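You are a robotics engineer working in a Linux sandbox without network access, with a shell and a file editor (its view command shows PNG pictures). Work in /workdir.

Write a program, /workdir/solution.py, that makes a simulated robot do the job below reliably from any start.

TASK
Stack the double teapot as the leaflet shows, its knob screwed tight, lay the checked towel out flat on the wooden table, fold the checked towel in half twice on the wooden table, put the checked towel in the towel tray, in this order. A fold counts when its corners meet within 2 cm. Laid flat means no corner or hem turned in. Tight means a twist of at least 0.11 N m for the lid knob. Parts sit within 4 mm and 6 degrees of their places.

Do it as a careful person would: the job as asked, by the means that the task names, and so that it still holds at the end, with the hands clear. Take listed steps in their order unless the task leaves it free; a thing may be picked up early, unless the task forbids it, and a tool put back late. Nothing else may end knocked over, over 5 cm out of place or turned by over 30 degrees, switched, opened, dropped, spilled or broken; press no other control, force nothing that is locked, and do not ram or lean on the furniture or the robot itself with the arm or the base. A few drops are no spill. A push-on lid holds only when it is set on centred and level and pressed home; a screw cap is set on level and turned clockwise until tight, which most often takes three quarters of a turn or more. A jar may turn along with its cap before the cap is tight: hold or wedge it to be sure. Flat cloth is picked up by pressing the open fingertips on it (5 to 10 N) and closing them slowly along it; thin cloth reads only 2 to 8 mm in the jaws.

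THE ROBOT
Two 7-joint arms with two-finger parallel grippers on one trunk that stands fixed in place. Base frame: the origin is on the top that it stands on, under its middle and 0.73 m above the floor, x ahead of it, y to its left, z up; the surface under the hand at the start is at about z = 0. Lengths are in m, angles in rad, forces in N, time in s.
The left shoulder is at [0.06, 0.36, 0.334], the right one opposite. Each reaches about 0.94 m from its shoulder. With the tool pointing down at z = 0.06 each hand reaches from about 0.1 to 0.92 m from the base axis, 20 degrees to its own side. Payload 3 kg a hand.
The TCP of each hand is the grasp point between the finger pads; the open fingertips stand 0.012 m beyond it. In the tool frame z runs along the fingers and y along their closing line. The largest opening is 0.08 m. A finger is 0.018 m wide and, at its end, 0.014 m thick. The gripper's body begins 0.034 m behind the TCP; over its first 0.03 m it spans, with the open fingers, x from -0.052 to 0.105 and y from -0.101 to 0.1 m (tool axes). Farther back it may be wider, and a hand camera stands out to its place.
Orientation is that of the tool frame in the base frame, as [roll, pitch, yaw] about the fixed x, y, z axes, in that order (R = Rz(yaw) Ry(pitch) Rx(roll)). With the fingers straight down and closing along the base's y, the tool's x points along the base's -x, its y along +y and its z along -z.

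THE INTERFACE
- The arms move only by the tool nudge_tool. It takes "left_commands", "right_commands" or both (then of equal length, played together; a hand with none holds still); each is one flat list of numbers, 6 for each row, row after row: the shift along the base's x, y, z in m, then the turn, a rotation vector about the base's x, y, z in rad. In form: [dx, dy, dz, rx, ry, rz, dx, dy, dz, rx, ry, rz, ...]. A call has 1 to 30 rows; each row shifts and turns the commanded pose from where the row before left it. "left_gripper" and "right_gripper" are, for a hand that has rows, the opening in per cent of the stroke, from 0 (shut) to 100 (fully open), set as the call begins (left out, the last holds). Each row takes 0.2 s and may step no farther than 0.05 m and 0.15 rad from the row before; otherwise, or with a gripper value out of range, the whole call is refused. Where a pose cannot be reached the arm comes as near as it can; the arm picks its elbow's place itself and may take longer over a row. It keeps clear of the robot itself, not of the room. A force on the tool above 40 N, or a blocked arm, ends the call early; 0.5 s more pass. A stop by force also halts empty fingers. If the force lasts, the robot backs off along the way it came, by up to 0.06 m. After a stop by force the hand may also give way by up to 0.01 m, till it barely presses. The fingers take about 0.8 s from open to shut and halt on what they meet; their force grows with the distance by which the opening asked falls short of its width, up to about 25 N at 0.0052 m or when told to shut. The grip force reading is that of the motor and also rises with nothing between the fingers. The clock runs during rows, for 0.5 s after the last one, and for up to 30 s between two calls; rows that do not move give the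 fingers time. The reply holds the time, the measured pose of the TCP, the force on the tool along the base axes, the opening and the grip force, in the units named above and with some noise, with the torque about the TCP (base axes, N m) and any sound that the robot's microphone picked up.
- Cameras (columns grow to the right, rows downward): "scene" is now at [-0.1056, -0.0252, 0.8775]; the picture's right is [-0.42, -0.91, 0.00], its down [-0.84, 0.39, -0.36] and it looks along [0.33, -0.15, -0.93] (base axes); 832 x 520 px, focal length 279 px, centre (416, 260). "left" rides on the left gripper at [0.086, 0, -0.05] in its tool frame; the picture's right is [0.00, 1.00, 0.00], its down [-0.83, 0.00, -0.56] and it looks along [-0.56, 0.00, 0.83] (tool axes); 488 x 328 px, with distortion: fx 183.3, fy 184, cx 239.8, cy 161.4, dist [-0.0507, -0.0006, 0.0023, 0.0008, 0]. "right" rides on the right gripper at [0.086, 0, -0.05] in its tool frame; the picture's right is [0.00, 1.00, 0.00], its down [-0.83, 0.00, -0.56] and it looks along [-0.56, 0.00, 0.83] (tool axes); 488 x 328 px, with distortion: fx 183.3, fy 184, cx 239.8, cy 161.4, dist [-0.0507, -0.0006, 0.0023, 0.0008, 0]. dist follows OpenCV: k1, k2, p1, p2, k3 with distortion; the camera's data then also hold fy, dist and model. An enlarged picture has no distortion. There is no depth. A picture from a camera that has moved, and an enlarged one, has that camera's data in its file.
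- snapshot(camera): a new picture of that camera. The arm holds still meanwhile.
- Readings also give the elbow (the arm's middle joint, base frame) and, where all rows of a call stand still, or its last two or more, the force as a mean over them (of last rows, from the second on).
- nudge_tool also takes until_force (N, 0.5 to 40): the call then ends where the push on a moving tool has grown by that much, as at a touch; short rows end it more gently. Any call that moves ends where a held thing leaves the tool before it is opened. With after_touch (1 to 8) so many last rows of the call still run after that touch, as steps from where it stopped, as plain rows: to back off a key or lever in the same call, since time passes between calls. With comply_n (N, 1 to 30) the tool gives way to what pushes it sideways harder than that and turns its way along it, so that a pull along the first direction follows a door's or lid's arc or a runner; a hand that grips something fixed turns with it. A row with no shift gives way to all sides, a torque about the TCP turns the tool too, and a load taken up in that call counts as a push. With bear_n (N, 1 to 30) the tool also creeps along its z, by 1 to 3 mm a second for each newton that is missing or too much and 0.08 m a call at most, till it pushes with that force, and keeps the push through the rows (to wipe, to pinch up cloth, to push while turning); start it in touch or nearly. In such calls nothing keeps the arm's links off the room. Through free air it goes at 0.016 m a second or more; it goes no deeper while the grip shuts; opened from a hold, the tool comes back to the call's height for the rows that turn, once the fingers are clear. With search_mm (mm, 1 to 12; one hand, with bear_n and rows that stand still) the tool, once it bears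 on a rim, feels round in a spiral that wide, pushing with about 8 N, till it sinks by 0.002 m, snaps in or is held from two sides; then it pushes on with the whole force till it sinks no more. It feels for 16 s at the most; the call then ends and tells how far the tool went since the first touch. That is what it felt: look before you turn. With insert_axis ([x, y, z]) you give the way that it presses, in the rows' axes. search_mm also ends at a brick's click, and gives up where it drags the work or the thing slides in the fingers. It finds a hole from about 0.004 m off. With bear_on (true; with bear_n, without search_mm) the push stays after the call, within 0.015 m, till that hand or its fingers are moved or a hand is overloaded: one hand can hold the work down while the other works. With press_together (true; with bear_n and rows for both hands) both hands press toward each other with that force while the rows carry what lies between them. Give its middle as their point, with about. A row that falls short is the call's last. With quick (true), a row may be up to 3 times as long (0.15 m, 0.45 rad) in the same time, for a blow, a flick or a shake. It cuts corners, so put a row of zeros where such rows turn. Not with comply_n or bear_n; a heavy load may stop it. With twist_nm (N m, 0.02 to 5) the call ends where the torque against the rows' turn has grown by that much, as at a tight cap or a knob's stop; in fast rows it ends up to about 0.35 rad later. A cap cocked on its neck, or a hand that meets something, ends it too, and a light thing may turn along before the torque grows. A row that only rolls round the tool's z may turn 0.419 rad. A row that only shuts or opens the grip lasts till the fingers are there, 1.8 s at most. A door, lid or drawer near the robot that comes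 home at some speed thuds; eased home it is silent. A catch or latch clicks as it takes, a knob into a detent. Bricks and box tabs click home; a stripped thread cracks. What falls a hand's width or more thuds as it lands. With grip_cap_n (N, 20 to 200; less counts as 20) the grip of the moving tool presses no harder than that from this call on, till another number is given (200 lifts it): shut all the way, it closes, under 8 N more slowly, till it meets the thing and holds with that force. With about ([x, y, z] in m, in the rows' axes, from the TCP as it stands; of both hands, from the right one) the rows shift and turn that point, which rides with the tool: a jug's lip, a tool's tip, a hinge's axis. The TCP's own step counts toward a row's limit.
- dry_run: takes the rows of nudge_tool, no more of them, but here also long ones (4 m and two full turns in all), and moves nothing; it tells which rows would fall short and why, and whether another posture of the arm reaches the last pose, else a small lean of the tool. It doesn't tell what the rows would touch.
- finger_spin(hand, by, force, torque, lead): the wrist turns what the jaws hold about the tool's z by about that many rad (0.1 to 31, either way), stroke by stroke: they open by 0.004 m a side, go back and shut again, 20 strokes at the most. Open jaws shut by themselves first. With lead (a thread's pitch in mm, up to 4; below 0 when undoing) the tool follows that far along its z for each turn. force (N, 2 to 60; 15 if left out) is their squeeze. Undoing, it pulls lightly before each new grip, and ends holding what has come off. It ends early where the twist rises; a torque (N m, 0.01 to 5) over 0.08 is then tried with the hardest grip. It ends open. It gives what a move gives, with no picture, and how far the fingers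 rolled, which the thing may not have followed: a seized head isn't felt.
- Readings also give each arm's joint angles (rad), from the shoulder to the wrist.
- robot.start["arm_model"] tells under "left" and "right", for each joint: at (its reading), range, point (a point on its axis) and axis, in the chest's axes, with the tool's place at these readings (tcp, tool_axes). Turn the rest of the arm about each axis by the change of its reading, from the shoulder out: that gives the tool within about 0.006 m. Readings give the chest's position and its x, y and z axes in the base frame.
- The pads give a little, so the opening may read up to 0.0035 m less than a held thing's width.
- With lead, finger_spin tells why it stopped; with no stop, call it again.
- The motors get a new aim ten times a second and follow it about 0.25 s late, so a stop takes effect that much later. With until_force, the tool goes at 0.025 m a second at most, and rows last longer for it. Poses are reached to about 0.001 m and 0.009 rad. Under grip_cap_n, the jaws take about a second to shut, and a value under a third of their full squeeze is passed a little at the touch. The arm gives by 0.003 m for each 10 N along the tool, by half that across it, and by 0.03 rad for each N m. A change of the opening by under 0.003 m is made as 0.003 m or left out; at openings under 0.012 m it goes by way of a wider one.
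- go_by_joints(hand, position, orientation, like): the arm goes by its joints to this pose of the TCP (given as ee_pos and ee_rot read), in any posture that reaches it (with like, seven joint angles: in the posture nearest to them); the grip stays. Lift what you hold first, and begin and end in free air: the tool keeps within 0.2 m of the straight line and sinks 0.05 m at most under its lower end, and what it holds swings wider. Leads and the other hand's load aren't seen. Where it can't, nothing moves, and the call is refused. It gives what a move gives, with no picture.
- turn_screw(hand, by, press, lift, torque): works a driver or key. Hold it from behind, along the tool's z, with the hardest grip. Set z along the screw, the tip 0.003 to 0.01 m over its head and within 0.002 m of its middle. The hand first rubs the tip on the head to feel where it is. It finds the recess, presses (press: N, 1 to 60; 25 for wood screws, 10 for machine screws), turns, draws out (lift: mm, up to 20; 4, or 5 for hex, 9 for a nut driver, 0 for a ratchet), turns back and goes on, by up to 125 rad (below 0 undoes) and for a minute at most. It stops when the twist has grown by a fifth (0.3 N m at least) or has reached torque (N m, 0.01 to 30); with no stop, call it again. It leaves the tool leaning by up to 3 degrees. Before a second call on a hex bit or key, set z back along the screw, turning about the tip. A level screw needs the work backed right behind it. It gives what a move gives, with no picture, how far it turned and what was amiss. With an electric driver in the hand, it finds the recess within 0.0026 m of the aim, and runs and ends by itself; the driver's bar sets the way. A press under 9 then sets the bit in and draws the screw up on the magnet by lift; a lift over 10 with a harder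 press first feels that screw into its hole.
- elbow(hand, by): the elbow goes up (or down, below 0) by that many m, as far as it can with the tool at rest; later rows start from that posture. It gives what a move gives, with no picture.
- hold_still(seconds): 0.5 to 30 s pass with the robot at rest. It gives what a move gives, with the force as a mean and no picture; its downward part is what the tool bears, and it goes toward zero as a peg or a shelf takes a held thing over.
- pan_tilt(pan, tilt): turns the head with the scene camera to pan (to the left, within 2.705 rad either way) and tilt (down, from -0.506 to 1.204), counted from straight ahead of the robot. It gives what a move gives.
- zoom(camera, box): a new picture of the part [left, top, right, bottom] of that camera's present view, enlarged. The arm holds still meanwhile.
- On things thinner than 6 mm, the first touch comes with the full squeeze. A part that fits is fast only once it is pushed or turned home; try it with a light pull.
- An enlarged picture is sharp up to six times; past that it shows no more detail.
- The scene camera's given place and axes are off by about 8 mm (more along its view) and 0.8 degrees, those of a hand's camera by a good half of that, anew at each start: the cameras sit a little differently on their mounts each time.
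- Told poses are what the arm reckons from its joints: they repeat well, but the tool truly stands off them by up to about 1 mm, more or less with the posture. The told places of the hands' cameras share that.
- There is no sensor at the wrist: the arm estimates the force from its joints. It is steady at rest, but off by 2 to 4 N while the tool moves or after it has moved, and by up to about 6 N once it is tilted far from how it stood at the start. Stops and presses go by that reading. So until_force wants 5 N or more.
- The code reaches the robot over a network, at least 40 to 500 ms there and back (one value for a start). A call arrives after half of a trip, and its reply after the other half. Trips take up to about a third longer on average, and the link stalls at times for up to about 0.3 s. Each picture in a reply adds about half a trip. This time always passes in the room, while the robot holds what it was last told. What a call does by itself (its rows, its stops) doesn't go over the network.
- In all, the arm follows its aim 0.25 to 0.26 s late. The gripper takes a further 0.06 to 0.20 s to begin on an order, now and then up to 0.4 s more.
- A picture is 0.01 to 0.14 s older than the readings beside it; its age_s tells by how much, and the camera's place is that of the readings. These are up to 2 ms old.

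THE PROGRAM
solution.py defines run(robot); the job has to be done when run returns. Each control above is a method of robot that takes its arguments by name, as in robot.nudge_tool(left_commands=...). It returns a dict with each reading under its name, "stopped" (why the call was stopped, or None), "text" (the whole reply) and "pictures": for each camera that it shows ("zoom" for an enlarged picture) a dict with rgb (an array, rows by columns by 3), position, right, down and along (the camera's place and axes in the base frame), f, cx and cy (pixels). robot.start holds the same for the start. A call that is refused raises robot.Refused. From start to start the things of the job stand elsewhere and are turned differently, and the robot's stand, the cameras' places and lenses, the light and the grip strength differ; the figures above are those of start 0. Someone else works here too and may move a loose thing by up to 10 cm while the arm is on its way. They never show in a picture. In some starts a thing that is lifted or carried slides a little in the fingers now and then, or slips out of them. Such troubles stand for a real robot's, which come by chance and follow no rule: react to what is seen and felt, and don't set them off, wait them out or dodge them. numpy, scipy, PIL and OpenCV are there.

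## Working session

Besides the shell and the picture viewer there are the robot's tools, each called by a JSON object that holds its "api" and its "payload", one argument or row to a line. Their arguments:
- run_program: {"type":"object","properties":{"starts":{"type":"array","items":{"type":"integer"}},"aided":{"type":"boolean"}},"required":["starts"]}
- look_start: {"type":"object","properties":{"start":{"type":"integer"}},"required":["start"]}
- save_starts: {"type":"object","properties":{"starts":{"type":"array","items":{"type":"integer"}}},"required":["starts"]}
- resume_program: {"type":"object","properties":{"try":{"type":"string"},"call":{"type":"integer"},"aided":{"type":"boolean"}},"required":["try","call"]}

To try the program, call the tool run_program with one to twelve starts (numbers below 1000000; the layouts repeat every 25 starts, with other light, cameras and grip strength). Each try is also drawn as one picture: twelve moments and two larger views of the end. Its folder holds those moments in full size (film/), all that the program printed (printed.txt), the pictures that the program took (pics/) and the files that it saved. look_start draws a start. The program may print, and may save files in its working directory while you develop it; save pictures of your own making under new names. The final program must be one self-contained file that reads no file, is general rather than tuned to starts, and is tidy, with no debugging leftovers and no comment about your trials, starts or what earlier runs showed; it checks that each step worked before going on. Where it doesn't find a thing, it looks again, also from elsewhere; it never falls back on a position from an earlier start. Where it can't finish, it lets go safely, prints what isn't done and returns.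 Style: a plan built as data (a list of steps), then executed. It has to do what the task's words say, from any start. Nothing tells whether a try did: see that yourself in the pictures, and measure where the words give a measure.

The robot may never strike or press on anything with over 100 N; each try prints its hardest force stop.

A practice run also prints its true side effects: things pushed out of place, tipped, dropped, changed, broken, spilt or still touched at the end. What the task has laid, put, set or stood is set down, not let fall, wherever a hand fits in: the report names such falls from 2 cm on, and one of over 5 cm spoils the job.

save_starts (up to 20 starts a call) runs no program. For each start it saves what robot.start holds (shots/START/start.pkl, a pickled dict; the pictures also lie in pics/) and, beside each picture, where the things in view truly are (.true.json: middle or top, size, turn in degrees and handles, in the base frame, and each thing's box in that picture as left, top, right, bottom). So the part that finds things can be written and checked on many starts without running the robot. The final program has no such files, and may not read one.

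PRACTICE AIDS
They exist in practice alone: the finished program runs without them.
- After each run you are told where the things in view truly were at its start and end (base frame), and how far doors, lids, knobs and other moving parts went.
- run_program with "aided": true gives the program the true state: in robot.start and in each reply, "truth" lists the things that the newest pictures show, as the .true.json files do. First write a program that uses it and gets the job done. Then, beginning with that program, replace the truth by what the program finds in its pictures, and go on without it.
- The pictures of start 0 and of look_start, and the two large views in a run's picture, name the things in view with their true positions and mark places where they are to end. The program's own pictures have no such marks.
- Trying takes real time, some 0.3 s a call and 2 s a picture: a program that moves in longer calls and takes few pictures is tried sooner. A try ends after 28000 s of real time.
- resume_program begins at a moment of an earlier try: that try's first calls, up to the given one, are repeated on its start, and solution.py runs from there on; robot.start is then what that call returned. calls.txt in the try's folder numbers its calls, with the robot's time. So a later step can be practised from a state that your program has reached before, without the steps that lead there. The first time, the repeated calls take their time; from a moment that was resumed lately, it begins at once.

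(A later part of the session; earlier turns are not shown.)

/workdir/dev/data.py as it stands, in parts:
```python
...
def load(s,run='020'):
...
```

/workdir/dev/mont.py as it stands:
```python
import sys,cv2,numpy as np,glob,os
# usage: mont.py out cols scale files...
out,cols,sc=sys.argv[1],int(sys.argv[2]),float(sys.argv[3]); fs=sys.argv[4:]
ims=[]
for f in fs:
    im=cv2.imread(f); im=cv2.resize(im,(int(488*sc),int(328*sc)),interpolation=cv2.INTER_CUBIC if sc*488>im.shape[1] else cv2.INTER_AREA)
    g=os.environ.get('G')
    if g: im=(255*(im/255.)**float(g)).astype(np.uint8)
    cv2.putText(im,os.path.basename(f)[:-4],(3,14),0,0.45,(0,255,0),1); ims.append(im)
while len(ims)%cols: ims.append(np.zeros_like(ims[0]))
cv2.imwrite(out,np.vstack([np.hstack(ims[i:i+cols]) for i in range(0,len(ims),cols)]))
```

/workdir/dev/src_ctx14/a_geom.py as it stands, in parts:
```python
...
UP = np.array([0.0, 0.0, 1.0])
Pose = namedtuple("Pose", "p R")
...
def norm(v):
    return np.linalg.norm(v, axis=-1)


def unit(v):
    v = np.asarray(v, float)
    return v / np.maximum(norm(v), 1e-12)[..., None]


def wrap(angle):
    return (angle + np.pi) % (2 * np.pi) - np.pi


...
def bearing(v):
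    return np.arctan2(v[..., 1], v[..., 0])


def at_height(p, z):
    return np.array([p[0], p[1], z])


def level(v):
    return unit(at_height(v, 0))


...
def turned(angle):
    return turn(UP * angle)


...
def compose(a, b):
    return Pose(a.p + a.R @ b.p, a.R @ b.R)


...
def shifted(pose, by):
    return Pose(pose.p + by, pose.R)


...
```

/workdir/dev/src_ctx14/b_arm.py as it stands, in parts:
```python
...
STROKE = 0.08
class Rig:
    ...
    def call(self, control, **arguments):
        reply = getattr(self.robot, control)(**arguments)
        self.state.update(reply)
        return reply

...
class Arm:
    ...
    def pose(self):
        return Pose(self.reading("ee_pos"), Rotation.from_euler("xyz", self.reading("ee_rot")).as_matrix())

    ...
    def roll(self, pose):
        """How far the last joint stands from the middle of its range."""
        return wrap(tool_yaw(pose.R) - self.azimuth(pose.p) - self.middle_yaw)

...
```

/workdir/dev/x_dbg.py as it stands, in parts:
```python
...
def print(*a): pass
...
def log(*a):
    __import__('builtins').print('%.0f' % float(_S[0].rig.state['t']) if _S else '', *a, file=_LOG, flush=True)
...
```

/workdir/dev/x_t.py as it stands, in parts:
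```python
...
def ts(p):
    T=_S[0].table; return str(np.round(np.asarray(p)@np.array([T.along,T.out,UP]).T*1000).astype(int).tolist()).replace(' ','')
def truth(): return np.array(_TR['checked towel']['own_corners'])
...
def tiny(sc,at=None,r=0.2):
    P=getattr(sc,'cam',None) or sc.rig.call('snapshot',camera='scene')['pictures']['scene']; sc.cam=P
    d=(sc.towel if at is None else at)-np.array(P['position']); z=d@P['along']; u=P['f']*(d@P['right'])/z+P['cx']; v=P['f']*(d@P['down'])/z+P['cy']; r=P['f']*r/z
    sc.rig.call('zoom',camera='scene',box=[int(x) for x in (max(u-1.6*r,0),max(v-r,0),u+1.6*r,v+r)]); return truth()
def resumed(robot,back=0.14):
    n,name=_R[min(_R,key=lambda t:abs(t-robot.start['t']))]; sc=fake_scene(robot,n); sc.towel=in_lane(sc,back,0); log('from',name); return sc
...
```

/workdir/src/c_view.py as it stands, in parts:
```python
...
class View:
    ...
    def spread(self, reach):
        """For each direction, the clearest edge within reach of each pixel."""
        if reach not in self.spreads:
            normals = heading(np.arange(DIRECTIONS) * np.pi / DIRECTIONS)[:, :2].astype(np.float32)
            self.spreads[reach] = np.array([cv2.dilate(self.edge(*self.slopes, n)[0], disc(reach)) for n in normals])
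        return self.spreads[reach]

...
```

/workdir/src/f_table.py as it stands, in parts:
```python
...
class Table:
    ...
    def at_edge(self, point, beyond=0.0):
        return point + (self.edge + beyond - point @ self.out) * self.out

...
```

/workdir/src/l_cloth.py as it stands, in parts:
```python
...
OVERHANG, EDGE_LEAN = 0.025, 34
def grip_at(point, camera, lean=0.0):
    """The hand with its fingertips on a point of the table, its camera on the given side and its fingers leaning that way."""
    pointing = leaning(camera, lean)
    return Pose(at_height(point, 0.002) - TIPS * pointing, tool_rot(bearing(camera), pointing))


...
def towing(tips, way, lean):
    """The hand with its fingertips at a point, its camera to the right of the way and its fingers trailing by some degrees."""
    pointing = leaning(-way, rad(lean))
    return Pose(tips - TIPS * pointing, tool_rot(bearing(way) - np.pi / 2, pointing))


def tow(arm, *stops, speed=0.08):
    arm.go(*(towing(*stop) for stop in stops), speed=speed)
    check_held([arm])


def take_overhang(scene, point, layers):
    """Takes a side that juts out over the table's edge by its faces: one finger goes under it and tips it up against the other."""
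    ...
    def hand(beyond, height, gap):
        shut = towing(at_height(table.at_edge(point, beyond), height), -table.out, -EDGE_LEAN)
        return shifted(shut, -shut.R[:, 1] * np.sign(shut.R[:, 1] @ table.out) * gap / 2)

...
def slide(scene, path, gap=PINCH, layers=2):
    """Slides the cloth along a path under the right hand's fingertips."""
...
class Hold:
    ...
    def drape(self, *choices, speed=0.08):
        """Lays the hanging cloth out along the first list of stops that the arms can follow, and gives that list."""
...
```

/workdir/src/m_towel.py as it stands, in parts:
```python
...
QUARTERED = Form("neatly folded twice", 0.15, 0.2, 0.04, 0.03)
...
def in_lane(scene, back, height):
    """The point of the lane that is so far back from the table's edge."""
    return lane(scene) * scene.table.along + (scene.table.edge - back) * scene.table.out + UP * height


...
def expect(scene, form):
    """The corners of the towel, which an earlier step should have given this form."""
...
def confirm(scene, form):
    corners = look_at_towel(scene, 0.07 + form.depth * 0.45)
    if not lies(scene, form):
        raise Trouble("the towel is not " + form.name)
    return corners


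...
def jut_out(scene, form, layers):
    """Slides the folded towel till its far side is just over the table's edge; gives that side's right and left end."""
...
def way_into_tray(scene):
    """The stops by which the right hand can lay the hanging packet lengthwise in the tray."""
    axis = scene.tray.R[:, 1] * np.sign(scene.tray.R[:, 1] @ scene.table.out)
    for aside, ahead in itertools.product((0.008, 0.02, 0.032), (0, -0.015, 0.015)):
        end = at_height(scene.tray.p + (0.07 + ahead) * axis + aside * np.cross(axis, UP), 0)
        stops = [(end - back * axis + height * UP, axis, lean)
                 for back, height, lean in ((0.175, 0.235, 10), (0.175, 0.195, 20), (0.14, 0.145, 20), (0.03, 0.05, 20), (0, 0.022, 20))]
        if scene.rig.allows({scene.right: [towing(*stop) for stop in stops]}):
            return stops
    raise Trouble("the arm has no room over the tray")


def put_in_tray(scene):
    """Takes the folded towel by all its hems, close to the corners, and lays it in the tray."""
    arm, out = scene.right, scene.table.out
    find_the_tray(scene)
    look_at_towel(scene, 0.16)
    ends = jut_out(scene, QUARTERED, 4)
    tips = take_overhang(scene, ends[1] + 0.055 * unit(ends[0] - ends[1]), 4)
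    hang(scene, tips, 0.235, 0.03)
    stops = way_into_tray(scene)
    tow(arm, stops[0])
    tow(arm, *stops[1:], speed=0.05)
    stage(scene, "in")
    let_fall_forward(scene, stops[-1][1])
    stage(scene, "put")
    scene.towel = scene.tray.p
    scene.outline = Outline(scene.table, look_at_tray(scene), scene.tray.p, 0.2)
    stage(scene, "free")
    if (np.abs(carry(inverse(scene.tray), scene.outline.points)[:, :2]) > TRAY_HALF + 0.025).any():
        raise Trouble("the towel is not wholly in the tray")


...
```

View /workdir/pics/m0.png

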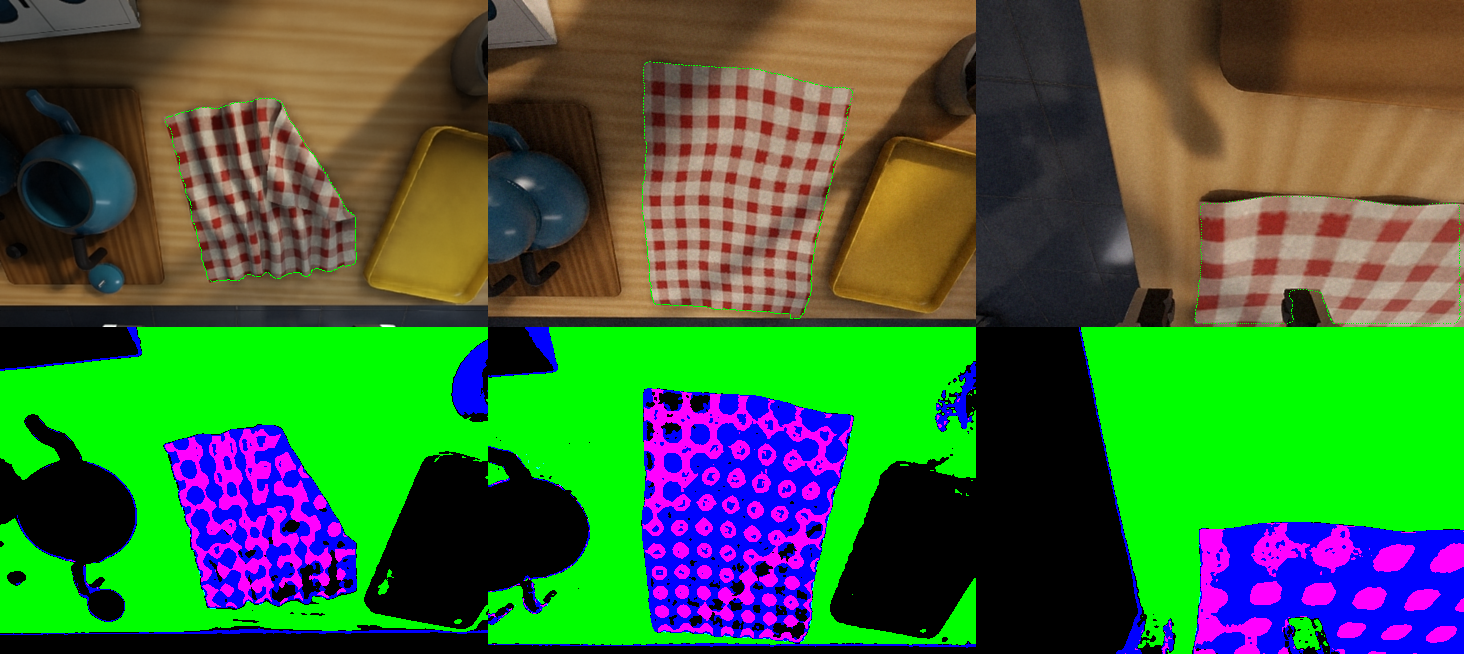

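{"api": "run_program", "payload": {
  "starts": [0,1,3,5,6,9,15,17,18,22,23,2],
  "aided": true
}}

```text
start 0: the program ran to its end; ended at 173 s after 88 calls; force stops 1, the hardest at 40 N; side effects: none; picture: runs/148_start0/film.png
truly, at the start (base frame, m): enamel kettle middle [0.559, -0.315, 0.06], turned 45.0 degrees; enamel teapot middle [0.643, -0.446, 0.05], turned 45.0 degrees; tea strainer middle [0.757, -0.478, 0.028], turned 127.0 degrees; teapot lid middle [0.852, -0.378, 0.02], turned 0.0 degrees; knob collar middle [0.612, -0.112, 0.004], turned 166.0 degrees; lid knob middle [0.751, -0.333, 0.02], turned -158.0 degrees; checked towel middle [0.356, -0.076, 0.01], its own corners [[0.54, -0.034, 0.001], [0.321, 0.109, 0.019], [0.355, -0.083, 0.014], [0.387, -0.279, 0.002]], 59% lying open; wooden table top [0.265, -0.251, 0.0], turned 135.0 degrees; towel tray top [0.182, 0.142, 0.004], turned 123.0 degrees; teapot leaflet middle [0.471, -0.629, 0.133], turned 139.0 degrees; drying board middle [0.622, -0.339, 0.005], turned 135.0 degrees
truly, at the end (base frame, m): enamel kettle middle [0.559, -0.315, 0.06], turned 45.0 degrees; enamel teapot middle [0.643, -0.446, 0.05], turned 45.0 degrees; tea strainer middle [0.757, -0.478, 0.028], turned 127.0 degrees; teapot lid middle [0.852, -0.378, 0.02], turned 0.0 degrees; knob collar middle [0.612, -0.112, 0.004], turned 166.0 degrees; lid knob middle [0.751, -0.333, 0.02], turned -158.0 degrees; checked towel middle [0.386, -0.109, 0.002], its own corners [[0.58, -0.007, 0.007], [0.299, -0.288, 0.001], [0.289, -0.298, 0.001], [0.57, -0.02, 0.002]], 54% lying open; wooden table top [0.265, -0.251, 0.0], turned 135.0 degrees; towel tray top [0.182, 0.142, 0.004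], turned 123.0 degrees

start 1: the program ran to its end; ended at 241 s after 128 calls; force stops 4, the hardest at 40 N; side effects: none; picture: runs/148_start1/film.png
truly, at the start (base frame, m): enamel kettle middle [0.594, -0.351, 0.06], turned 45.0 degrees; enamel teapot middle [0.713, -0.506, 0.05], turned -25.0 degrees; tea strainer middle [0.798, -0.398, 0.038], turned -105.0 degrees; teapot lid middle [0.673, -0.174, 0.03], turned -22.0 degrees; knob collar middle [0.882, -0.442, 0.004], turned 75.0 degrees; lid knob middle [0.779, -0.221, 0.01], turned 25.0 degrees; checked towel middle [0.381, -0.181, 0.01], its own corners [[0.566, -0.15, 0.001], [0.346, 0.016, 0.001], [0.379, -0.189, 0.013], [0.4, -0.386, 0.002]], 60% lying open; wooden table top [0.301, -0.286, 0.0], turned 135.0 degrees; towel tray top [0.246, 0.097, 0.004], turned 139.0 degrees; teapot leaflet middle [0.485, -0.632, 0.133], turned 126.0 degrees; drying board middle [0.658, -0.375, 0.005], turned 135.0 degrees
truly, at the end (base frame, m): enamel kettle middle [0.594, -0.351, 0.06], turned 45.0 degrees; enamel teapot middle [0.713, -0.506, 0.05], turned -25.0 degrees; tea strainer middle [0.798, -0.398, 0.038], turned -105.0 degrees; teapot lid middle [0.673, -0.174, 0.03], turned -22.0 degrees; knob collar middle [0.882, -0.442, 0.004], turned 75.0 degrees; lid knob middle [0.779, -0.221, 0.01], turned 25.0 degrees; checked towel middle [0.246, 0.1, 0.012], its own corners [[0.356, 0.153, 0.005], [0.348, 0.119, 0.011], [0.364, 0.132, 0.011], [0.358, 0.127, 0.006]], 27% lying open; wooden table top [0.301, -0.286, 0.0], turned 135.0 degrees; towel tray top [0.249, 0.1, 0.004], turned 139.0 degrees; towel tray middle [0.249, 0.1, 0.015], turned 139.0 degrees

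start 3: the program ran to its end; ended at 287 s after 138 calls; force stops 3, the hardest at 40 N; side effects: none; picture: runs/148_start3/film.png
truly, at the start (base frame, m): enamel kettle middle [0.605, -0.349, 0.06], turned 44.0 degrees; enamel teapot middle [0.751, -0.553, 0.04], turned -140.0 degrees; tea strainer middle [0.862, -0.429, 0.028], turned 155.0 degrees; teapot lid middle [0.804, -0.262, 0.026], turned -2.0 degrees; knob collar middle [0.852, -0.325, 0.011], turned -171.0 degrees; lid knob middle [0.54, -0.245, 0.01], turned -37.0 degrees; checked towel middle [0.377, -0.12, 0.01], its own corners [[0.563, -0.093, 0.001], [0.346, 0.078, 0.001], [0.375, -0.127, 0.012], [0.392, -0.325, 0.002]], 60% lying open; wooden table top [0.301, -0.286, 0.0], turned 135.0 degrees; towel tray top [0.204, 0.082, 0.004], turned 136.0 degrees; teapot leaflet middle [0.462, -0.656, 0.133], turned 127.0 degrees
truly, at the end (base frame, m): enamel kettle middle [0.605, -0.349, 0.06], turned 44.0 degrees; enamel teapot middle [0.751, -0.553, 0.04], turned -140.0 degrees; tea strainer middle [0.862, -0.429, 0.028], turned 155.0 degrees; teapot lid middle [0.804, -0.262, 0.026], turned -2.0 degrees; knob collar middle [0.852, -0.325, 0.011], turned -171.0 degrees; lid knob middle [0.54, -0.245, 0.01], turned -37.0 degrees; checked towel middle [0.205, 0.091, 0.012], its own corners [[0.308, 0.155, 0.01], [0.305, 0.104, 0.028], [0.32, 0.118, 0.008], [0.254, 0.113, 0.009]], 26% lying open; wooden table top [0.301, -0.286, 0.0], turned 135.0 degrees; towel tray top [0.209, 0.087, 0.004], turned 136.0 degrees; towel tray middle [0.209, 0.087, 0.015], turned 136.0 degrees

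start 5: the program ran to its end; ended at 220 s after 101 calls; force stops 3, the hardest at 40 N; side effects: none; picture: runs/148_start5/film.png
truly, at the start (base frame, m): enamel kettle middle [0.559, -0.315, 0.06], turned 45.0 degrees; enamel teapot middle [0.733, -0.476, 0.045], turned 49.0 degrees; tea strainer middle [0.85, -0.352, 0.032], turned -153.0 degrees; teapot lid middle [0.762, -0.23, 0.026], turned 89.0 degrees; knob collar middle [0.516, -0.124, 0.004], turned 52.0 degrees; lid knob middle [0.677, -0.117, 0.01], turned -78.0 degrees; checked towel middle [0.387, -0.03, 0.01], its own corners [[0.573, -0.005, 0.001], [0.36, 0.169, 0.001], [0.385, -0.038, 0.012], [0.399, -0.235, 0.002]], 60% lying open; wooden table top [0.265, -0.251, 0.0], turned 135.0 degrees; towel tray top [0.156, 0.129, 0.004], turned 133.0 degrees; teapot leaflet middle [0.49, -0.661, 0.133], turned 138.0 degrees; drying board middle [0.622, -0.339, 0.005], turned 135.0 degrees
truly, at the end (base frame, m): enamel kettle middle [0.559, -0.315, 0.06], turned 45.0 degrees; enamel teapot middle [0.733, -0.476, 0.045], turned 49.0 degrees; tea strainer middle [0.85, -0.352, 0.032], turned -153.0 degrees; teapot lid middle [0.762, -0.23, 0.026], turned 89.0 degrees; knob collar middle [0.516, -0.124, 0.004], turned 52.0 degrees; lid knob middle [0.677, -0.117, 0.01], turned -78.0 degrees; checked towel middle [0.484, -0.013, 0.005], its own corners [[0.499, 0.092, 0.009], [0.507, 0.1, -0.001], [0.504, 0.109, -0.004], [0.489, 0.096, 0.011]], 29% lying open; wooden table top [0.265, -0.251, 0.0], turned 135.0 degrees; towel tray top [0.156, 0.129, 0.004], turned 133.0 degrees

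start 6: the program ran to its end; ended at 123 s after 53 calls; force stops 1, the hardest at 40 N; side effects: none; picture: runs/148_start6/film.png
truly, at the start (base frame, m): enamel kettle middle [0.559, -0.315, 0.06], turned 45.0 degrees; enamel teapot middle [0.746, -0.462, 0.045], turned 141.0 degrees; tea strainer middle [0.779, -0.324, 0.038], turned -160.0 degrees; teapot lid middle [0.716, -0.271, 0.03], turned 135.0 degrees; knob collar middle [0.638, -0.092, 0.004], turned 46.0 degrees; lid knob middle [0.743, -0.208, 0.01], turned -8.0 degrees; checked towel middle [0.325, -0.135, 0.01], its own corners [[0.512, -0.127, 0.001], [0.317, 0.065, 0.001], [0.323, -0.143, 0.013], [0.317, -0.34, 0.002]], 60% lying open; wooden table top [0.265, -0.251, 0.0], turned 135.0 degrees; towel tray top [0.171, 0.154, 0.004], turned 120.0 degrees; teapot leaflet middle [0.456, -0.608, 0.133], turned 137.0 degrees; drying board middle [0.622, -0.339, 0.005], turned 135.0 degrees
truly, at the end (base frame, m): enamel kettle middle [0.559, -0.315, 0.06], turned 45.0 degrees; enamel teapot middle [0.746, -0.462, 0.045], turned 141.0 degrees; tea strainer middle [0.779, -0.324, 0.038], turned -160.0 degrees; teapot lid middle [0.716, -0.271, 0.03], turned 135.0 degrees; knob collar middle [0.638, -0.092, 0.004], turned 46.0 degrees; lid knob middle [0.743, -0.208, 0.01], turned -8.0 degrees; checked towel middle [0.403, -0.107, 0.001], its own corners [[0.43, 0.148, 0.001], [0.164, -0.149, 0.001], [0.375, -0.348, 0.001], [0.633, -0.058, 0.02]], 100% lying open; wooden table top [0.265, -0.251, 0.0], turned 135.0 degrees; towel tray top [0.171, 0.154, 0.004], turned 120.0 degrees

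start 9: the program ran to its end; ended at 152 s after 73 calls; force stops 3, the hardest at 40 N; side effects: none; picture: runs/148_start9/film.png
truly, at the start (base frame, m): enamel kettle middle [0.523, -0.28, 0.06], turned 45.0 degrees; enamel teapot middle [0.608, -0.411, 0.05], turned 45.0 degrees; tea strainer middle [0.743, -0.435, 0.028], turned 123.0 degrees; teapot lid middle [0.653, -0.172, 0.03], turned -129.0 degrees; knob collar middle [0.801, -0.359, 0.004], turned 76.0 degrees; lid knob middle [0.719, -0.314, 0.02], turned 67.0 degrees; checked towel middle [0.354, -0.063, 0.01], its own corners [[0.539, -0.028, 0.001], [0.317, 0.134, 0.001], [0.353, -0.07, 0.013], [0.375, -0.267, 0.002]], 59% lying open; wooden table top [0.23, -0.216, 0.0], turned 135.0 degrees; towel tray top [0.164, 0.176, 0.004], turned 123.0 degrees; teapot leaflet middle [0.409, -0.563, 0.133], turned 140.0 degrees; drying board middle [0.587, -0.304, 0.005], turned 135.0 degrees
truly, at the end (base frame, m): enamel kettle middle [0.523, -0.28, 0.06], turned 45.0 degrees; enamel teapot middle [0.608, -0.411, 0.05], turned 45.0 degrees; tea strainer middle [0.743, -0.435, 0.028], turned 123.0 degrees; teapot lid middle [0.653, -0.172, 0.03], turned -129.0 degrees; knob collar middle [0.801, -0.359, 0.004], turned 76.0 degrees; lid knob middle [0.719, -0.314, 0.02], turned 67.0 degrees; checked towel middle [0.373, -0.046, 0.002], its own corners [[0.566, 0.054, 0.002], [0.285, -0.224, 0.001], [0.276, -0.236, 0.001], [0.559, 0.041, 0.002]], 54% lying open; wooden table top [0.23, -0.216, 0.0], turned 135.0 degrees; towel tray top [0.164, 0.176, 0.004], turned 123.0 degrees

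start 15: the program ran to its end; ended at 132 s after 56 calls; force stops 4, the hardest at 40 N; side effects: none; picture: runs/148_start15/film.png
truly, at the start (base frame, m): enamel kettle middle [0.558, -0.316, 0.06], turned 45.0 degrees; enamel teapot middle [0.643, -0.446, 0.05], turned 45.0 degrees; tea strainer middle [0.787, -0.465, 0.028], turned 79.0 degrees; teapot lid middle [0.863, -0.323, 0.021], turned -40.0 degrees; knob collar middle [0.723, -0.301, 0.014], turned -117.0 degrees; lid knob middle [0.848, -0.405, 0.01], turned 138.0 degrees; checked towel middle [0.343, -0.125, 0.01], its own corners [[0.531, -0.137, 0.001], [0.357, 0.075, 0.001], [0.34, -0.132, 0.013], [0.314, -0.327, 0.002]], 60% lying open; wooden table top [0.265, -0.251, 0.0], turned 135.0 degrees; towel tray top [0.172, 0.162, 0.004], turned 152.0 degrees; drying board middle [0.622, -0.339, 0.005], turned 135.0 degrees; teapot leaflet middle [0.463, -0.623, 0.133], turned 127.0 degrees
truly, at the end (base frame, m): enamel kettle middle [0.558, -0.316, 0.06], turned 45.0 degrees; enamel teapot middle [0.643, -0.446, 0.05], turned 45.0 degrees; tea strainer middle [0.787, -0.465, 0.028], turned 79.0 degrees; teapot lid middle [0.863, -0.323, 0.021], turned -40.0 degrees; knob collar middle [0.723, -0.301, 0.014], turned -117.0 degrees; lid knob middle [0.848, -0.405, 0.01], turned 138.0 degrees; checked towel middle [0.415, -0.152, 0.002], its own corners [[0.609, -0.05, 0.003], [0.329, -0.331, 0.001], [0.317, -0.341, 0.001], [0.601, -0.064, 0.002]], 54% lying open; wooden table top [0.265, -0.251, 0.0], turned 135.0 degrees; towel tray top [0.172, 0.162, 0.004], turned 152.0 degrees

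start 17: the program ran to its end; ended at 278 s after 139 calls; force stops 5, the hardest at 40 N; side effects: none; picture: runs/148_start17/film.png
truly, at the start (base frame, m): enamel kettle middle [0.559, -0.315, 0.06], turned 45.0 degrees; enamel teapot middle [0.643, -0.446, 0.05], turned 45.0 degrees; tea strainer middle [0.81, -0.436, 0.028], turned 46.0 degrees; teapot lid middle [0.711, -0.206, 0.03], turned -113.0 degrees; knob collar middle [0.843, -0.371, 0.004], turned -67.0 degrees; lid knob middle [0.615, -0.077, 0.01], turned 43.0 degrees; checked towel middle [0.365, -0.117, 0.01], its own corners [[0.553, -0.107, 0.001], [0.354, 0.083, 0.001], [0.363, -0.124, 0.013], [0.361, -0.322, 0.002]], 59% lying open; wooden table top [0.265, -0.251, 0.0], turned 135.0 degrees; towel tray top [0.168, 0.143, 0.004], turned 126.0 degrees; teapot leaflet middle [0.456, -0.652, 0.133], turned 125.0 degrees; drying board middle [0.622, -0.339, 0.005], turned 135.0 degrees
truly, at the end (base frame, m): enamel kettle middle [0.559, -0.315, 0.06], turned 45.0 degrees; enamel teapot middle [0.643, -0.446, 0.05], turned 45.0 degrees; tea strainer middle [0.81, -0.436, 0.028], turned 46.0 degrees; teapot lid middle [0.711, -0.206, 0.03], turned -113.0 degrees; knob collar middle [0.843, -0.371, 0.004], turned -67.0 degrees; lid knob middle [0.615, -0.077, 0.01], turned 43.0 degrees; checked towel middle [0.165, 0.153, 0.013], its own corners [[0.286, 0.174, 0.014], [0.264, 0.142, 0.017], [0.277, 0.153, 0.025], [0.28, 0.153, 0.005]], 26% lying open; wooden table top [0.265, -0.251, 0.0], turned 135.0 degrees; towel tray top [0.171, 0.145, 0.004], turned 126.0 degrees; towel tray middle [0.171, 0.145, 0.015], turned 126.0 degrees

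start 18: the program ran to its end; ended at 94 s after 47 calls; force stops 1, the hardest at 40 N; side effects: none; picture: runs/148_start18/film.png
truly, at the start (base frame, m): enamel kettle middle [0.581, -0.327, 0.06], turned 43.0 degrees; enamel teapot middle [0.721, -0.509, 0.046], turned 53.0 degrees; tea strainer middle [0.894, -0.39, 0.026], turned -139.0 degrees; teapot lid middle [0.791, -0.29, 0.03], turned 123.0 degrees; knob collar middle [0.739, -0.226, 0.014], turned -129.0 degrees; lid knob middle [0.657, -0.149, 0.02], turned 137.0 degrees; checked towel middle [0.37, -0.15, 0.01], its own corners [[0.557, -0.157, 0.001], [0.377, 0.05, 0.001], [0.367, -0.157, 0.013], [0.346, -0.354, 0.002]], 59% lying open; wooden table top [0.265, -0.251, 0.0], turned 135.0 degrees; towel tray top [0.134, 0.155, 0.004], turned 132.0 degrees; drying board middle [0.645, -0.353, 0.005], turned 133.0 degrees; teapot leaflet middle [0.49, -0.67, 0.133], turned 124.0 degrees
truly, at the end (base frame, m): enamel kettle middle [0.581, -0.327, 0.06], turned 43.0 degrees; enamel teapot middle [0.721, -0.509, 0.046], turned 53.0 degrees; tea strainer middle [0.894, -0.39, 0.026], turned -139.0 degrees; teapot lid middle [0.791, -0.29, 0.03], turned 123.0 degrees; knob collar middle [0.739, -0.226, 0.014], turned -129.0 degrees; lid knob middle [0.657, -0.149, 0.02], turned 137.0 degrees; checked towel middle [0.408, -0.141, 0.001], its own corners [[0.445, 0.112, 0.001], [0.17, -0.169, 0.001], [0.366, -0.381, 0.001], [0.644, -0.099, 0.001]], 100% lying open; wooden table top [0.265, -0.251, 0.0], turned 135.0 degrees; towel tray top [0.134, 0.155, 0.004], turned 132.0 degrees

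start 22: the program ran to its end; ended at 135 s after 70 calls; force stops 2, the hardest at 40 N; side effects: none; picture: runs/148_start22/film.png
truly, at the start (base frame, m): enamel kettle middle [0.57, -0.386, 0.06], turned 46.0 degrees; enamel teapot middle [0.658, -0.515, 0.05], turned 46.0 degrees; tea strainer middle [0.864, -0.374, 0.028], turned 30.0 degrees; teapot lid middle [0.727, -0.338, 0.03], turned 136.0 degrees; knob collar middle [0.816, -0.602, 0.004], turned 1.0 degrees; lid knob middle [0.605, -0.183, 0.01], turned 104.0 degrees; checked towel middle [0.352, -0.211, 0.01], its own corners [[0.537, -0.18, 0.001], [0.318, -0.013, 0.001], [0.351, -0.219, 0.013], [0.37, -0.415, 0.002]], 60% lying open; wooden table top [0.265, -0.322, 0.0], turned 135.0 degrees; towel tray top [0.175, 0.12, 0.004], turned 137.0 degrees; teapot leaflet middle [0.481, -0.71, 0.133], turned 143.0 degrees
truly, at the end (base frame, m): enamel kettle middle [0.57, -0.386, 0.06], turned 46.0 degrees; enamel teapot middle [0.658, -0.515, 0.05], turned 46.0 degrees; tea strainer middle [0.864, -0.374, 0.028], turned 30.0 degrees; teapot lid middle [0.727, -0.338, 0.03], turned 136.0 degrees; knob collar middle [0.816, -0.602, 0.004], turned 1.0 degrees; lid knob middle [0.605, -0.183, 0.01], turned 104.0 degrees; checked towel middle [0.356, -0.165, 0.002], its own corners [[0.468, 0.015, 0.015], [0.37, -0.362, 0.001], [0.363, -0.378, 0.001], [0.47, 0.003, 0.002]], 54% lying open; wooden table top [0.265, -0.322, 0.0], turned 135.0 degrees; towel tray top [0.153, 0.129, 0.004], turned 136.0 degrees; drying board middle [0.635, -0.409, 0.005], turned 136.0 degrees; towel tray middle [0.153, 0.129, 0.015], turned 136.0 degrees

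start 23: the program ran to its end; ended at 153 s after 74 calls; force stops 9, the hardest at 56 N; side effects: none; picture: runs/148_start23/film.png
truly, at the start (base frame, m): enamel kettle middle [0.559, -0.315, 0.06], turned 45.0 degrees; enamel teapot middle [0.67, -0.473, 0.05], turned 134.0 degrees; tea strainer middle [0.779, -0.373, 0.038], turned -96.0 degrees; teapot lid middle [0.716, -0.271, 0.03], turned 135.0 degrees; knob collar middle [0.849, -0.328, 0.009], turned 47.0 degrees; lid knob middle [0.605, -0.122, 0.01], turned -45.0 degrees; checked towel middle [0.322, -0.095, 0.01], its own corners [[0.51, -0.102, 0.001], [0.33, 0.105, 0.002], [0.319, -0.102, 0.013], [0.298, -0.298, 0.002]], 58% lying open; wooden table top [0.265, -0.251, 0.0], turned 135.0 degrees; towel tray top [0.154, 0.147, 0.004], turned 129.0 degrees; teapot leaflet middle [0.408, -0.585, 0.133], turned 136.0 degrees; drying board middle [0.622, -0.339, 0.005], turned 135.0 degrees
truly, at the end (base frame, m): enamel kettle middle [0.559, -0.315, 0.06], turned 45.0 degrees; enamel teapot middle [0.67, -0.473, 0.05], turned 134.0 degrees; tea strainer middle [0.779, -0.373, 0.038], turned -96.0 degrees; teapot lid middle [0.716, -0.271, 0.03], turned 135.0 degrees; knob collar middle [0.849, -0.328, 0.009], turned 47.0 degrees; lid knob middle [0.639, -0.104, 0.01], turned -94.0 degrees; checked towel middle [0.448, -0.119, 0.002], its own corners [[0.642, -0.021, -0.002], [0.36, -0.298, 0.001], [0.35, -0.307, 0.001], [0.634, -0.033, -0.001]], 54% lying open; wooden table top [0.265, -0.251, 0.0], turned 135.0 degrees; towel tray top [0.154, 0.147, 0.004], turned 129.0 degrees; drying board middle [0.622, -0.339, 0.005], turned 135.0 degrees

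start 2: the program ran to its end; ended at 134 s after 59 calls; force stops 1, the hardest at 40 N; side effects: none; picture: runs/148_start2/film.png
truly, at the start (base frame, m): enamel kettle middle [0.396, -0.524, 0.06], turned 0.0 degrees; enamel teapot middle [0.364, -0.676, 0.05], turned 0.0 degrees; tea strainer middle [0.519, -0.755, 0.032], turned 6.0 degrees; teapot lid middle [0.598, -0.668, 0.026], turned 81.0 degrees; knob collar middle [0.569, -0.51, 0.014], turned -161.0 degrees; lid knob middle [0.58, -0.424, 0.01], turned 43.0 degrees; checked towel middle [0.437, -0.214, 0.01], its own corners [[0.56, -0.356, 0.001], [0.588, -0.083, 0.001], [0.429, -0.217, 0.013], [0.272, -0.336, 0.002]], 59% lying open; wooden table top [0.21, -0.265, 0.0], turned 90.0 degrees; towel tray top [0.352, 0.113, 0.004], turned 65.0 degrees; teapot leaflet middle [0.09, -0.705, 0.133], turned 93.0 degrees; towel tray middle [0.352, 0.113, 0.015], turned 65.0 degrees
truly, at the end (base frame, m): enamel kettle middle [0.396, -0.524, 0.06], turned 0.0 degrees; enamel teapot middle [0.364, -0.676, 0.05], turned 0.0 degrees; tea strainer middle [0.519, -0.755, 0.032], turned 6.0 degrees; teapot lid middle [0.598, -0.668, 0.026], turned 81.0 degrees; knob collar middle [0.569, -0.51, 0.014], turned -161.0 degrees; lid knob middle [0.58, -0.424, 0.01], turned 43.0 degrees; checked towel middle [0.41, -0.229, 0.008], its own corners [[0.616, -0.233, 0.002], [0.231, -0.205, 0.001], [0.205, -0.247, 0.005], [0.593, -0.238, 0.002]], 39% lying open; wooden table top [0.21, -0.265, 0.0], turned 90.0 degrees; towel tray top [0.352, 0.113, 0.004], turned 65.0 degrees; towel tray middle [0.352, 0.113, 0.015], turned 65.0 degrees; drying board middle [0.425, -0.586, 0.005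], turned 90.0 degrees
```

```bash
cd /workdir; ./sm 148 200
```

```text
0: pinch l 3.0 r 2.6; see .1090 [221 391 289 393] mis 45 c38 o0.96 t0.019 z [1 1]; !! lay | is not lying flat c12-38; see .1089 [270 393 290 350] mis 30 c41 o0.96 t0.019 z [1 1]; pinch l 2.4 r 2.6; see .1134 [289 392 289 392] mis 14 c64 o1.0 t0.007 z [1 1]; pinch r 2.4; pinch l 2.8; see .0598 [145 427 137 394] mis 24 c88 F1 [-2,16,5] [0,14,0] e414; !! fold once | is not neatly folded once c64-88; 
1: pinch l 2.4 r 2.4; see .1138 [290 391 289 396] mis 14 c27 o0.99 t0.008 z [1 1]; pinch r 2.8; pinch l 2.8; see .0575 [127 419 136 387] mis 28 c54 F1 [-4,21,1] [2,18,0] e411; slide [5,56,0]; see .0577 [128 415 141 393] mis 26 c63 F1 [-5,21,-3] [0,17,0] e412; see .0304 [166 225 147 197] mis 20 c88 F2 17 [[13,-1,8],[6,-16,1],[0,0,1],[1,-13,7]] z37; see .0304 [167 218 141 198] mis 15 c94 F2 17 [[13,-1,8],[6,-16,1],[0,0,1],[1,-13,7]] z37; slide [-11,43,0]; see .0300 [166 203 145 193] mis 8 c103 F2 16 [[11,0,5],[5,-15,1],[0,0,-3],[0,-11,6]] z34; 
15: pinch l 2.8 r 3.0; see .1201 [299 398 300 410] mis 16 c27 o1.0 t0.016 z [1 1]; !! lay | is not lying flat c0-27; see .1199 [298 399 300 407] mis 16 c30 o1.0 t0.016 z [1 1]; pinch r 2.5; pinch l 2.8; see .0636 [147 425 143 407] mis 23 c56 F1 [-4,16,1] [1,16,0] e413; !! fold once | is not neatly folded once c30-56; 
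17: pinch l 2.9 r 2.6; see .1146 [291 402 304 400] mis 17 c39 o0.99 t0.009 z [1 1]; pinch r 2.2; pinch l 2.9; see .0609 [144 416 142 399] mis 22 c65 F1 [-3,17,0] [2,16,0] e407; slide [-1,54,0]; see .0601 [145 406 136 401] mis 25 c74 F1 [-3,17,-4] [2,16,0] e409; see .0314 [172 200 148 197] mis 6 c99 F2 15 [[5,-1,10],[5,-13,1],[0,0,1],[-2,-9,10]] z24; see .0315 [173 201 148 196] mis 8 c105 F2 15 [[5,-1,10],[5,-13,1],[0,0,1],[-2,-9,10]] z24; slide [-3,52,0]; see .0311 [171 199 145 193] mis 8 c114 F2 15 [[6,-1,9],[6,-14,1],[0,0,-1],[-2,-9,9]] z24; 
18: !! lay | is not between the fingers c0-14; pinch l 2.3 r 2.7; see .1152 [292 396 290 394] mis 14 c47 o1.0 t0.007 z [1 1]; !! lay | is not lying flat c21-47; 
2: slide [-96,16,0]; pinch l 2.7 r 2.7; see .1140 [291 394 295 399] mis 13 c36 o1.0 t0.007 z [1 1]; pinch r 2.7; pinch l 2.7; !! fold once | the arms have no room to lay out c36-52; 
22: pinch l 3.3 r 2.4; see .1130 [288 397 286 385] mis 18 c40 o0.98 t0.013 z [1 1]; pinch r 2.1; pinch l 3.0; call 68 ['right(row 3: joint 5, 6 at its end (1 is at the shoulder); short by 0.045 m and '] [0.3371, -0.2581, 0.1375]; !! fold once | the right arm falls short c40-68; call 70 ['right(row 1: joint 5, 6 at its end (1 is at the shoulder); short by 0.005 m and '] [0.3362, -0.2576, 0.1394]; !! backing off | the right arm falls short c68-70; 
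23: pinch l 3.0 r 2.6; see .1133 [292 407 304 395] mis 22 c27 o0.99 t0.015 z [1 1]; pinch r 2.2; pinch l 2.6; see .0601 [149 406 137 395] mis 20 c53 F1 [-3,16,1] [1,13,0] e400; slide [1,58,0]; see .0601 [148 405 146 398] mis 19 c62 F1 [-3,16,1] [1,13,0] e400; call 70 in row 2 (right hand): the force on the tool passed its limit at 48 N (t [] [0.564, -0.011, -0.0042]; call 71 in row 3 (right hand): the force on the tool passed its limit at 56 N (t [] [0.5669, -0.0082, -0.0057]; call 72 in row 3 (right hand): the force on the tool passed its limit at 55 N (t [] [0.569, -0.0061, 0.0062]; !! fold again | stopped in row 3 (right hand): the force on the tool passed its limit at 55 N (the reading c53-72; 
3: pinch l 3.1 r 2.3; see .1134 [293 387 287 393] mis 17 c39 o0.98 t0.025 z [1 2]; pinch r 2.3; pinch l 3.1; see .0609 [144 393 147 391] mis 22 c64 F1 [-21,17,4] [-25,24,0] e413; slide [2,43,0]; see .0610 [144 389 148 394] mis 20 c73 F1 [-21,17,1] [-26,23,0] e413; see .0309 [172 207 145 198] mis 7 c98 F2 80 [[29,-2,11],[2,-12,1],[0,0,1],[56,-57,3]] z40; see .0310 [172 206 146 198] mis 6 c104 F2 80 [[29,-2,11],[2,-12,1],[0,0,1],[56,-57,3]] z40; slide [-4,48,0]; see .0306 [171 201 141 194] mis 6 c113 F2 80 [[29,-2,13],[1,-13,1],[0,0,-1],[57,-56,3]] z38; 
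5: pinch l 2.9 r 2.9; see .1131 [290 387 294 393] mis 10 c26 o1.0 t0.013 z [1 1]; pinch r 2.7; pinch l 2.9; see .0593 [145 412 142 395] mis 21 c52 F1 [-4,13,0] [2,12,0] e412; slide [-1,47,0]; see .0601 [145 406 148 401] mis 41 c61 F1 [-4,13,0] [2,12,0] e412; see .0314 [164 208 146 200] mis 8 c86 F2 22 [[8,-17,9],[11,-5,1],[0,0,1],[-1,-21,11]] z36; see .0314 [164 208 145 199] mis 8 c92 F2 22 [[8,-17,9],[11,-5,1],[0,0,1],[-1,-21,11]] z36; slide [-1,57,0]; see .0317 [210 202 144 199] mis 38 c101 F2 24 [[8,-16,9],[8,-4,-1],[0,0,-4],[-1,-20,11]] z34; !! put_in_tray | is not neatly folded twice c86-101; 
6: pinch l 2.6 r 3.3; see .1113 [288 368 291 393] mis 15 c27 o0.98 t0.017 z [1 1]; !! lay | is not lying flat c0-27; see .1113 [288 384 270 396] mis 25 c30 o0.98 t0.017 z [1 1]; pinch l 3.0 r 2.2; see .1169 [291 400 283 417] mis 26 c53 o1.0 t0.02 z [ 1 20]; !! lay | is not lying flat c27-53; 
9: pinch l 2.8 r 2.0; see .1157 [290 390 289 399] mis 19 c38 o1.0 t0.009 z [1 1]; pinch r 1.7; pinch l 2.8; see .0618 [145 414 141 393] mis 24 c64 F1 [-5,13,1] [-1,17,0] e407; slide [-1,54,0]; see .0577 [143 388 156 367] mis 23 c73 F1 [-4,14,0] [-2,15,0] e409; !! fold again | is not neatly folded once c64-73; 
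```

```bash
cd /workdir; cat > dev/rep <<'E'
#!/usr/bin/env python
# rep RUN starts labels: corners relative to the right TCP at recorded stages
import sys,json,glob,numpy as np
for st in sys.argv[2].split(','):
    D=json.load(open('/workdir/runs/%s_start%s/data.json'%(sys.argv[1],st))); L=sorted([(e['c'],i,k,e) for k,v in D.items() for i,e in enumerate(v)],key=lambda x:x[:2]); c0=int(sys.argv[4]) if len(sys.argv)>4 else 0
    for c,_,k,e in L:
        if k not in sys.argv[3].split(',') or c<c0: continue
        C=np.array(e['C']); r=np.array(e['r']); f=lambda x:str(np.round(x).astype(int).tolist()).replace(' ',''); o=C[2]*[1,1,0] if k in('look','free') else r
        print(st,'c%d'%c,k,int(max(np.linalg.norm(a-b) for a in C for b in C)),f(C-o),f(o),'g%.1f'%(1000*e['g'][1]),*[f(e[x]) for x in('corner','beyond') if x in e])
E
chmod +x dev/rep; dev/rep 148 1,17,5 "held 2,hung,seen,held 4,in,free"; f=""; for s in 1 17; do f="$f $(ls runs/148_start$s/pics/*zoom.png | tail -6)"; done; G=0.8 python dev/mont.py pics/m0.png 6 0.5 $f
```

```text
1 c74 held 2 409 [[56,20,-1],[44,-373,-19],[44,-390,-19],[59,7,-14]] [409,418,20] g2.8
1 c78 hung 410 [[-55,-17,12],[-52,-8,-384],[-58,-1,-398],[-59,-24,-4]] [409,451,432] g2.8
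1 c81 seen 290 [[-58,-8,12],[-62,196,-177],[-67,212,-177],[-65,-10,-4]] [408,180,178] g2.8 [343,396,0] [-71,26,0]
1 c114 held 4 26 [[-42,4,12],[-47,3,-14],[-51,17,-9],[-52,1,-2]] [385,418,23] g4.6
1 c118 hung 27 [[36,10,12],[48,-5,-8],[55,-7,4],[50,14,-3]] [384,382,247] g4.2
1 c123 in 24 [[33,19,6],[48,6,-8],[52,19,2],[48,19,-12]] [112,315,34] g4.2
1 c128 free 35 [[-20,9,5],[-2,-20,11],[0,0,11],[-1,-8,6]] [164,351,0] g80.1
17 c85 held 2 405 [[54,25,3],[61,-364,-18],[60,-380,-18],[59,15,-8]] [359,413,19] g2.9
17 c89 hung 406 [[-58,-6,14],[-38,-38,-380],[-60,-18,-392],[-67,-6,2]] [357,448,432] g2.9
17 c92 seen 289 [[-55,-19,15],[-70,184,-176],[-75,198,-176],[-67,-5,2]] [358,176,177] g2.9 [283,379,0] [-71,25,0]
17 c125 held 4 27 [[-43,4,12],[-40,5,-15],[-45,17,-5],[-50,4,1]] [328,416,23] g4.8
17 c129 hung 27 [[40,6,12],[41,-14,-7],[41,-20,3],[49,3,1]] [328,379,246] g4.3
17 c134 in 45 [[29,23,2],[40,-18,-2],[43,-19,8],[44,8,-9]] [39,289,35] g4.6
17 c139 free 38 [[-8,21,14],[-1,-17,17],[0,0,25],[2,2,5]] [88,304,0] g79.9
5 c72 held 2 404 [[60,17,-4],[62,-376,-19],[60,-388,-19],[63,10,-10]] [356,417,20] g2.9
5 c76 hung 401 [[-59,14,6],[-60,-6,-390],[-65,0,-395],[-35,50,-9]] [356,450,432] g2.7
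5 c79 seen 264 [[-60,9,5],[-66,195,-177],[-76,200,-177],[-40,48,-17]] [356,179,178] g2.7 [280,382,0] [-71,27,0]
```

View /workdir/pics/m0.png

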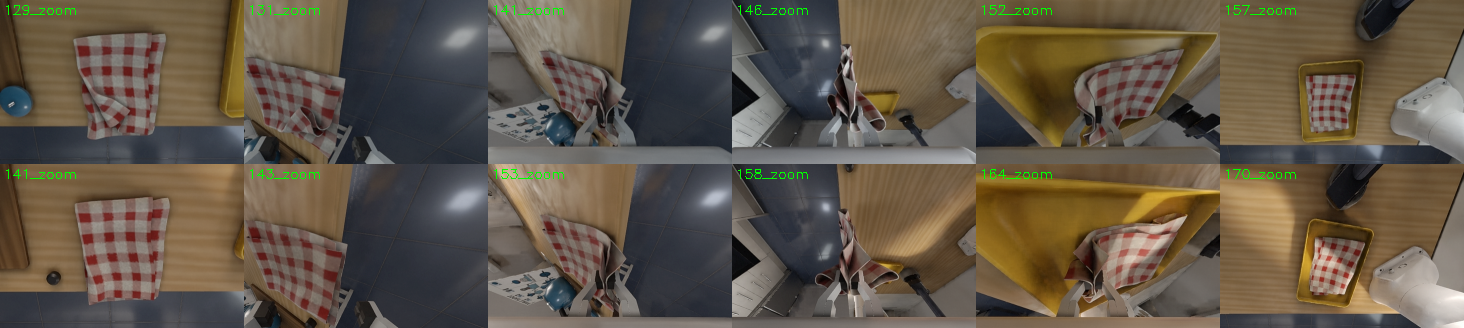

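```bash
cd /workdir
cp -r src dev/src_ctx15m
python - <<'E'
p='src/m_towel.py'; s=open(p).read()
old=s[s.index("def put_in_tray("):s.index("    stops = way_into_tray(scene)")]
new='''def turn_about(scene):
    """Turns the folded towel's hems to the table's edge, with one fingertip pinning its corners together."""
    arm, corners = scene.right, expect(scene, QUARTERED)
    middle, outward = corners.mean(0), level(corners[2] + corners[3] - corners[0] - corners[1])
    pin = corners[1] + 0.02 * (outward + np.cross(UP, outward))
    toward, goal, paths = level(middle - pin), in_lane(scene, 0.15, 0), []
    for side, sense in itertools.product((1, -1), SENSES):
        press = grip_at(pin + STROKE / 2 * toward, side * np.cross(toward, UP))
        angle = sense * np.pi + wrap(scene.table.facing - bearing(outward))
        paths.append([compose(Pose(middle + u * (goal - middle), turned(u * angle)), shifted(press, -middle)) for u in np.linspace(0, 1, 7)])
    slide(scene, min(paths, key=lambda path: max(abs(arm.roll(pose)) for pose in path)), STROKE, 4)
    scene.towel = goal
    confirm(scene, QUARTERED)


SENSES = (1,)


def put_in_tray(scene):
    """Takes the folded towel by all its hems, close to the corners, and lays it in the tray."""
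    arm, out = scene.right, scene.table.out
    ends = jut_out(scene, QUARTERED, 4)
    tips = take_overhang(scene, ends[1] + 0.06 * unit(ends[0] - ends[1]), 4)
    tow(arm, (at_height(tips - 0.02 * out, 0.1), out, 25), (at_height(tips - 0.08 * out, 0.235), out, 10))
    stage(scene, "hung")
'''
s=s.replace(old,new)
s=s.replace("((0.175, 0.235, 10), (0.175, 0.195, 20), (0.14, 0.145, 20), (0.03, 0.05, 20), (0, 0.022, 20))","((0.175, 0.235, 10), (0.175, 0.195, 15), (0.14, 0.145, 20), (0.03, 0.05, 25), (0, 0.02, 25))")
s=s.replace("itertools.product((0.008, 0.02, 0.032), (0, -0.015, 0.015))","itertools.product((-0.005, 0.008, 0.02), (0, -0.015, 0.015))")
open(p,'w').write(s)
p='src/l_cloth.py'; s=open(p).read()
s=s.replace("shut = towing(at_height(table.at_edge(point, beyond), height), -table.out, -EDGE_LEAN)","shut = towing(at_height(table.at_edge(point, beyond), height), table.out, EDGE_LEAN)")
open(p,'w').write(s)
E
cat > dev/x_e.py <<'E'
def run(robot):
    sc=resumed(robot,0.27); turn_about(sc); put_in_tray(sc)
E
cat > dev/x_sc.py <<'E'
def stage(sc,label):
    if label in('closing','put') or label[:4]=='at e': return
    if label[:4] in('held','mid','lift','hung'): sc.right.rig.call('zoom',camera='right',box=[0,0,488,328]); C=truth()
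    elif label=='free': C=truth(); log(label,spread(C),ts(C-C[2]*[1,1,0])); return
    else: C=tiny(sc,at=sc.right.pose.p*[1,1,0],r=0.2)
    log(label,spread(C),ts(C-sc.right.pose.p),'tcp',ts(sc.right.pose.p),'g%.1f c%d'%(1000*sc.right.gap,_N[0]))
def seen(sc,corner,b): log('corner',ts(corner),ts(b))
E
./mx dev/x_w.py dev/x_sc.py
```

```text
(no output)
```

{"api": "resume_program", "payload": {
  "try": "124_start5",
  "call": 91,
  "aided": true
}}

```text
start 5: the program ran to its end; ended at 287 s after 62 calls; force stops 0; side effects: none; picture: runs/149_start5/film.png
truly, at the start (base frame, m): enamel kettle middle [0.559, -0.315, 0.06], turned 45.0 degrees; enamel teapot middle [0.733, -0.476, 0.045], turned 49.0 degrees; tea strainer middle [0.85, -0.352, 0.032], turned -153.0 degrees; teapot lid middle [0.762, -0.23, 0.026], turned 89.0 degrees; knob collar middle [0.516, -0.124, 0.004], turned 52.0 degrees; lid knob middle [0.677, -0.117, 0.01], turned -78.0 degrees; checked towel middle [0.387, -0.03, 0.01], its own corners [[0.573, -0.005, 0.001], [0.36, 0.169, 0.001], [0.385, -0.038, 0.012], [0.399, -0.235, 0.002]], 60% lying open; wooden table top [0.265, -0.251, 0.0], turned 135.0 degrees; towel tray top [0.156, 0.129, 0.004], turned 133.0 degrees; teapot leaflet middle [0.49, -0.661, 0.133], turned 138.0 degrees; drying board middle [0.622, -0.339, 0.005], turned 135.0 degrees
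truly, at the end (base frame, m): enamel kettle middle [0.559, -0.315, 0.06], turned 45.0 degrees; enamel teapot middle [0.733, -0.476, 0.045], turned 49.0 degrees; tea strainer middle [0.85, -0.352, 0.032], turned -153.0 degrees; teapot lid middle [0.762, -0.23, 0.026], turned 89.0 degrees; knob collar middle [0.535, -0.117, 0.004], turned 21.0 degrees; lid knob middle [0.677, -0.117, 0.01], turned -78.0 degrees; checked towel middle [0.181, 0.122, 0.009], its own corners [[0.208, 0.229, 0.011], [0.215, 0.232, 0.005], [0.211, 0.245, 0.005], [0.201, 0.233, 0.012]], 28% lying open; wooden table top [0.265, -0.251, 0.0], turned 135.0 degrees; towel tray top [0.168, 0.14, 0.004], turned 133.0 degrees; towel tray middle [0.168, 0.14, 0.015], turned 133.0 degrees
```

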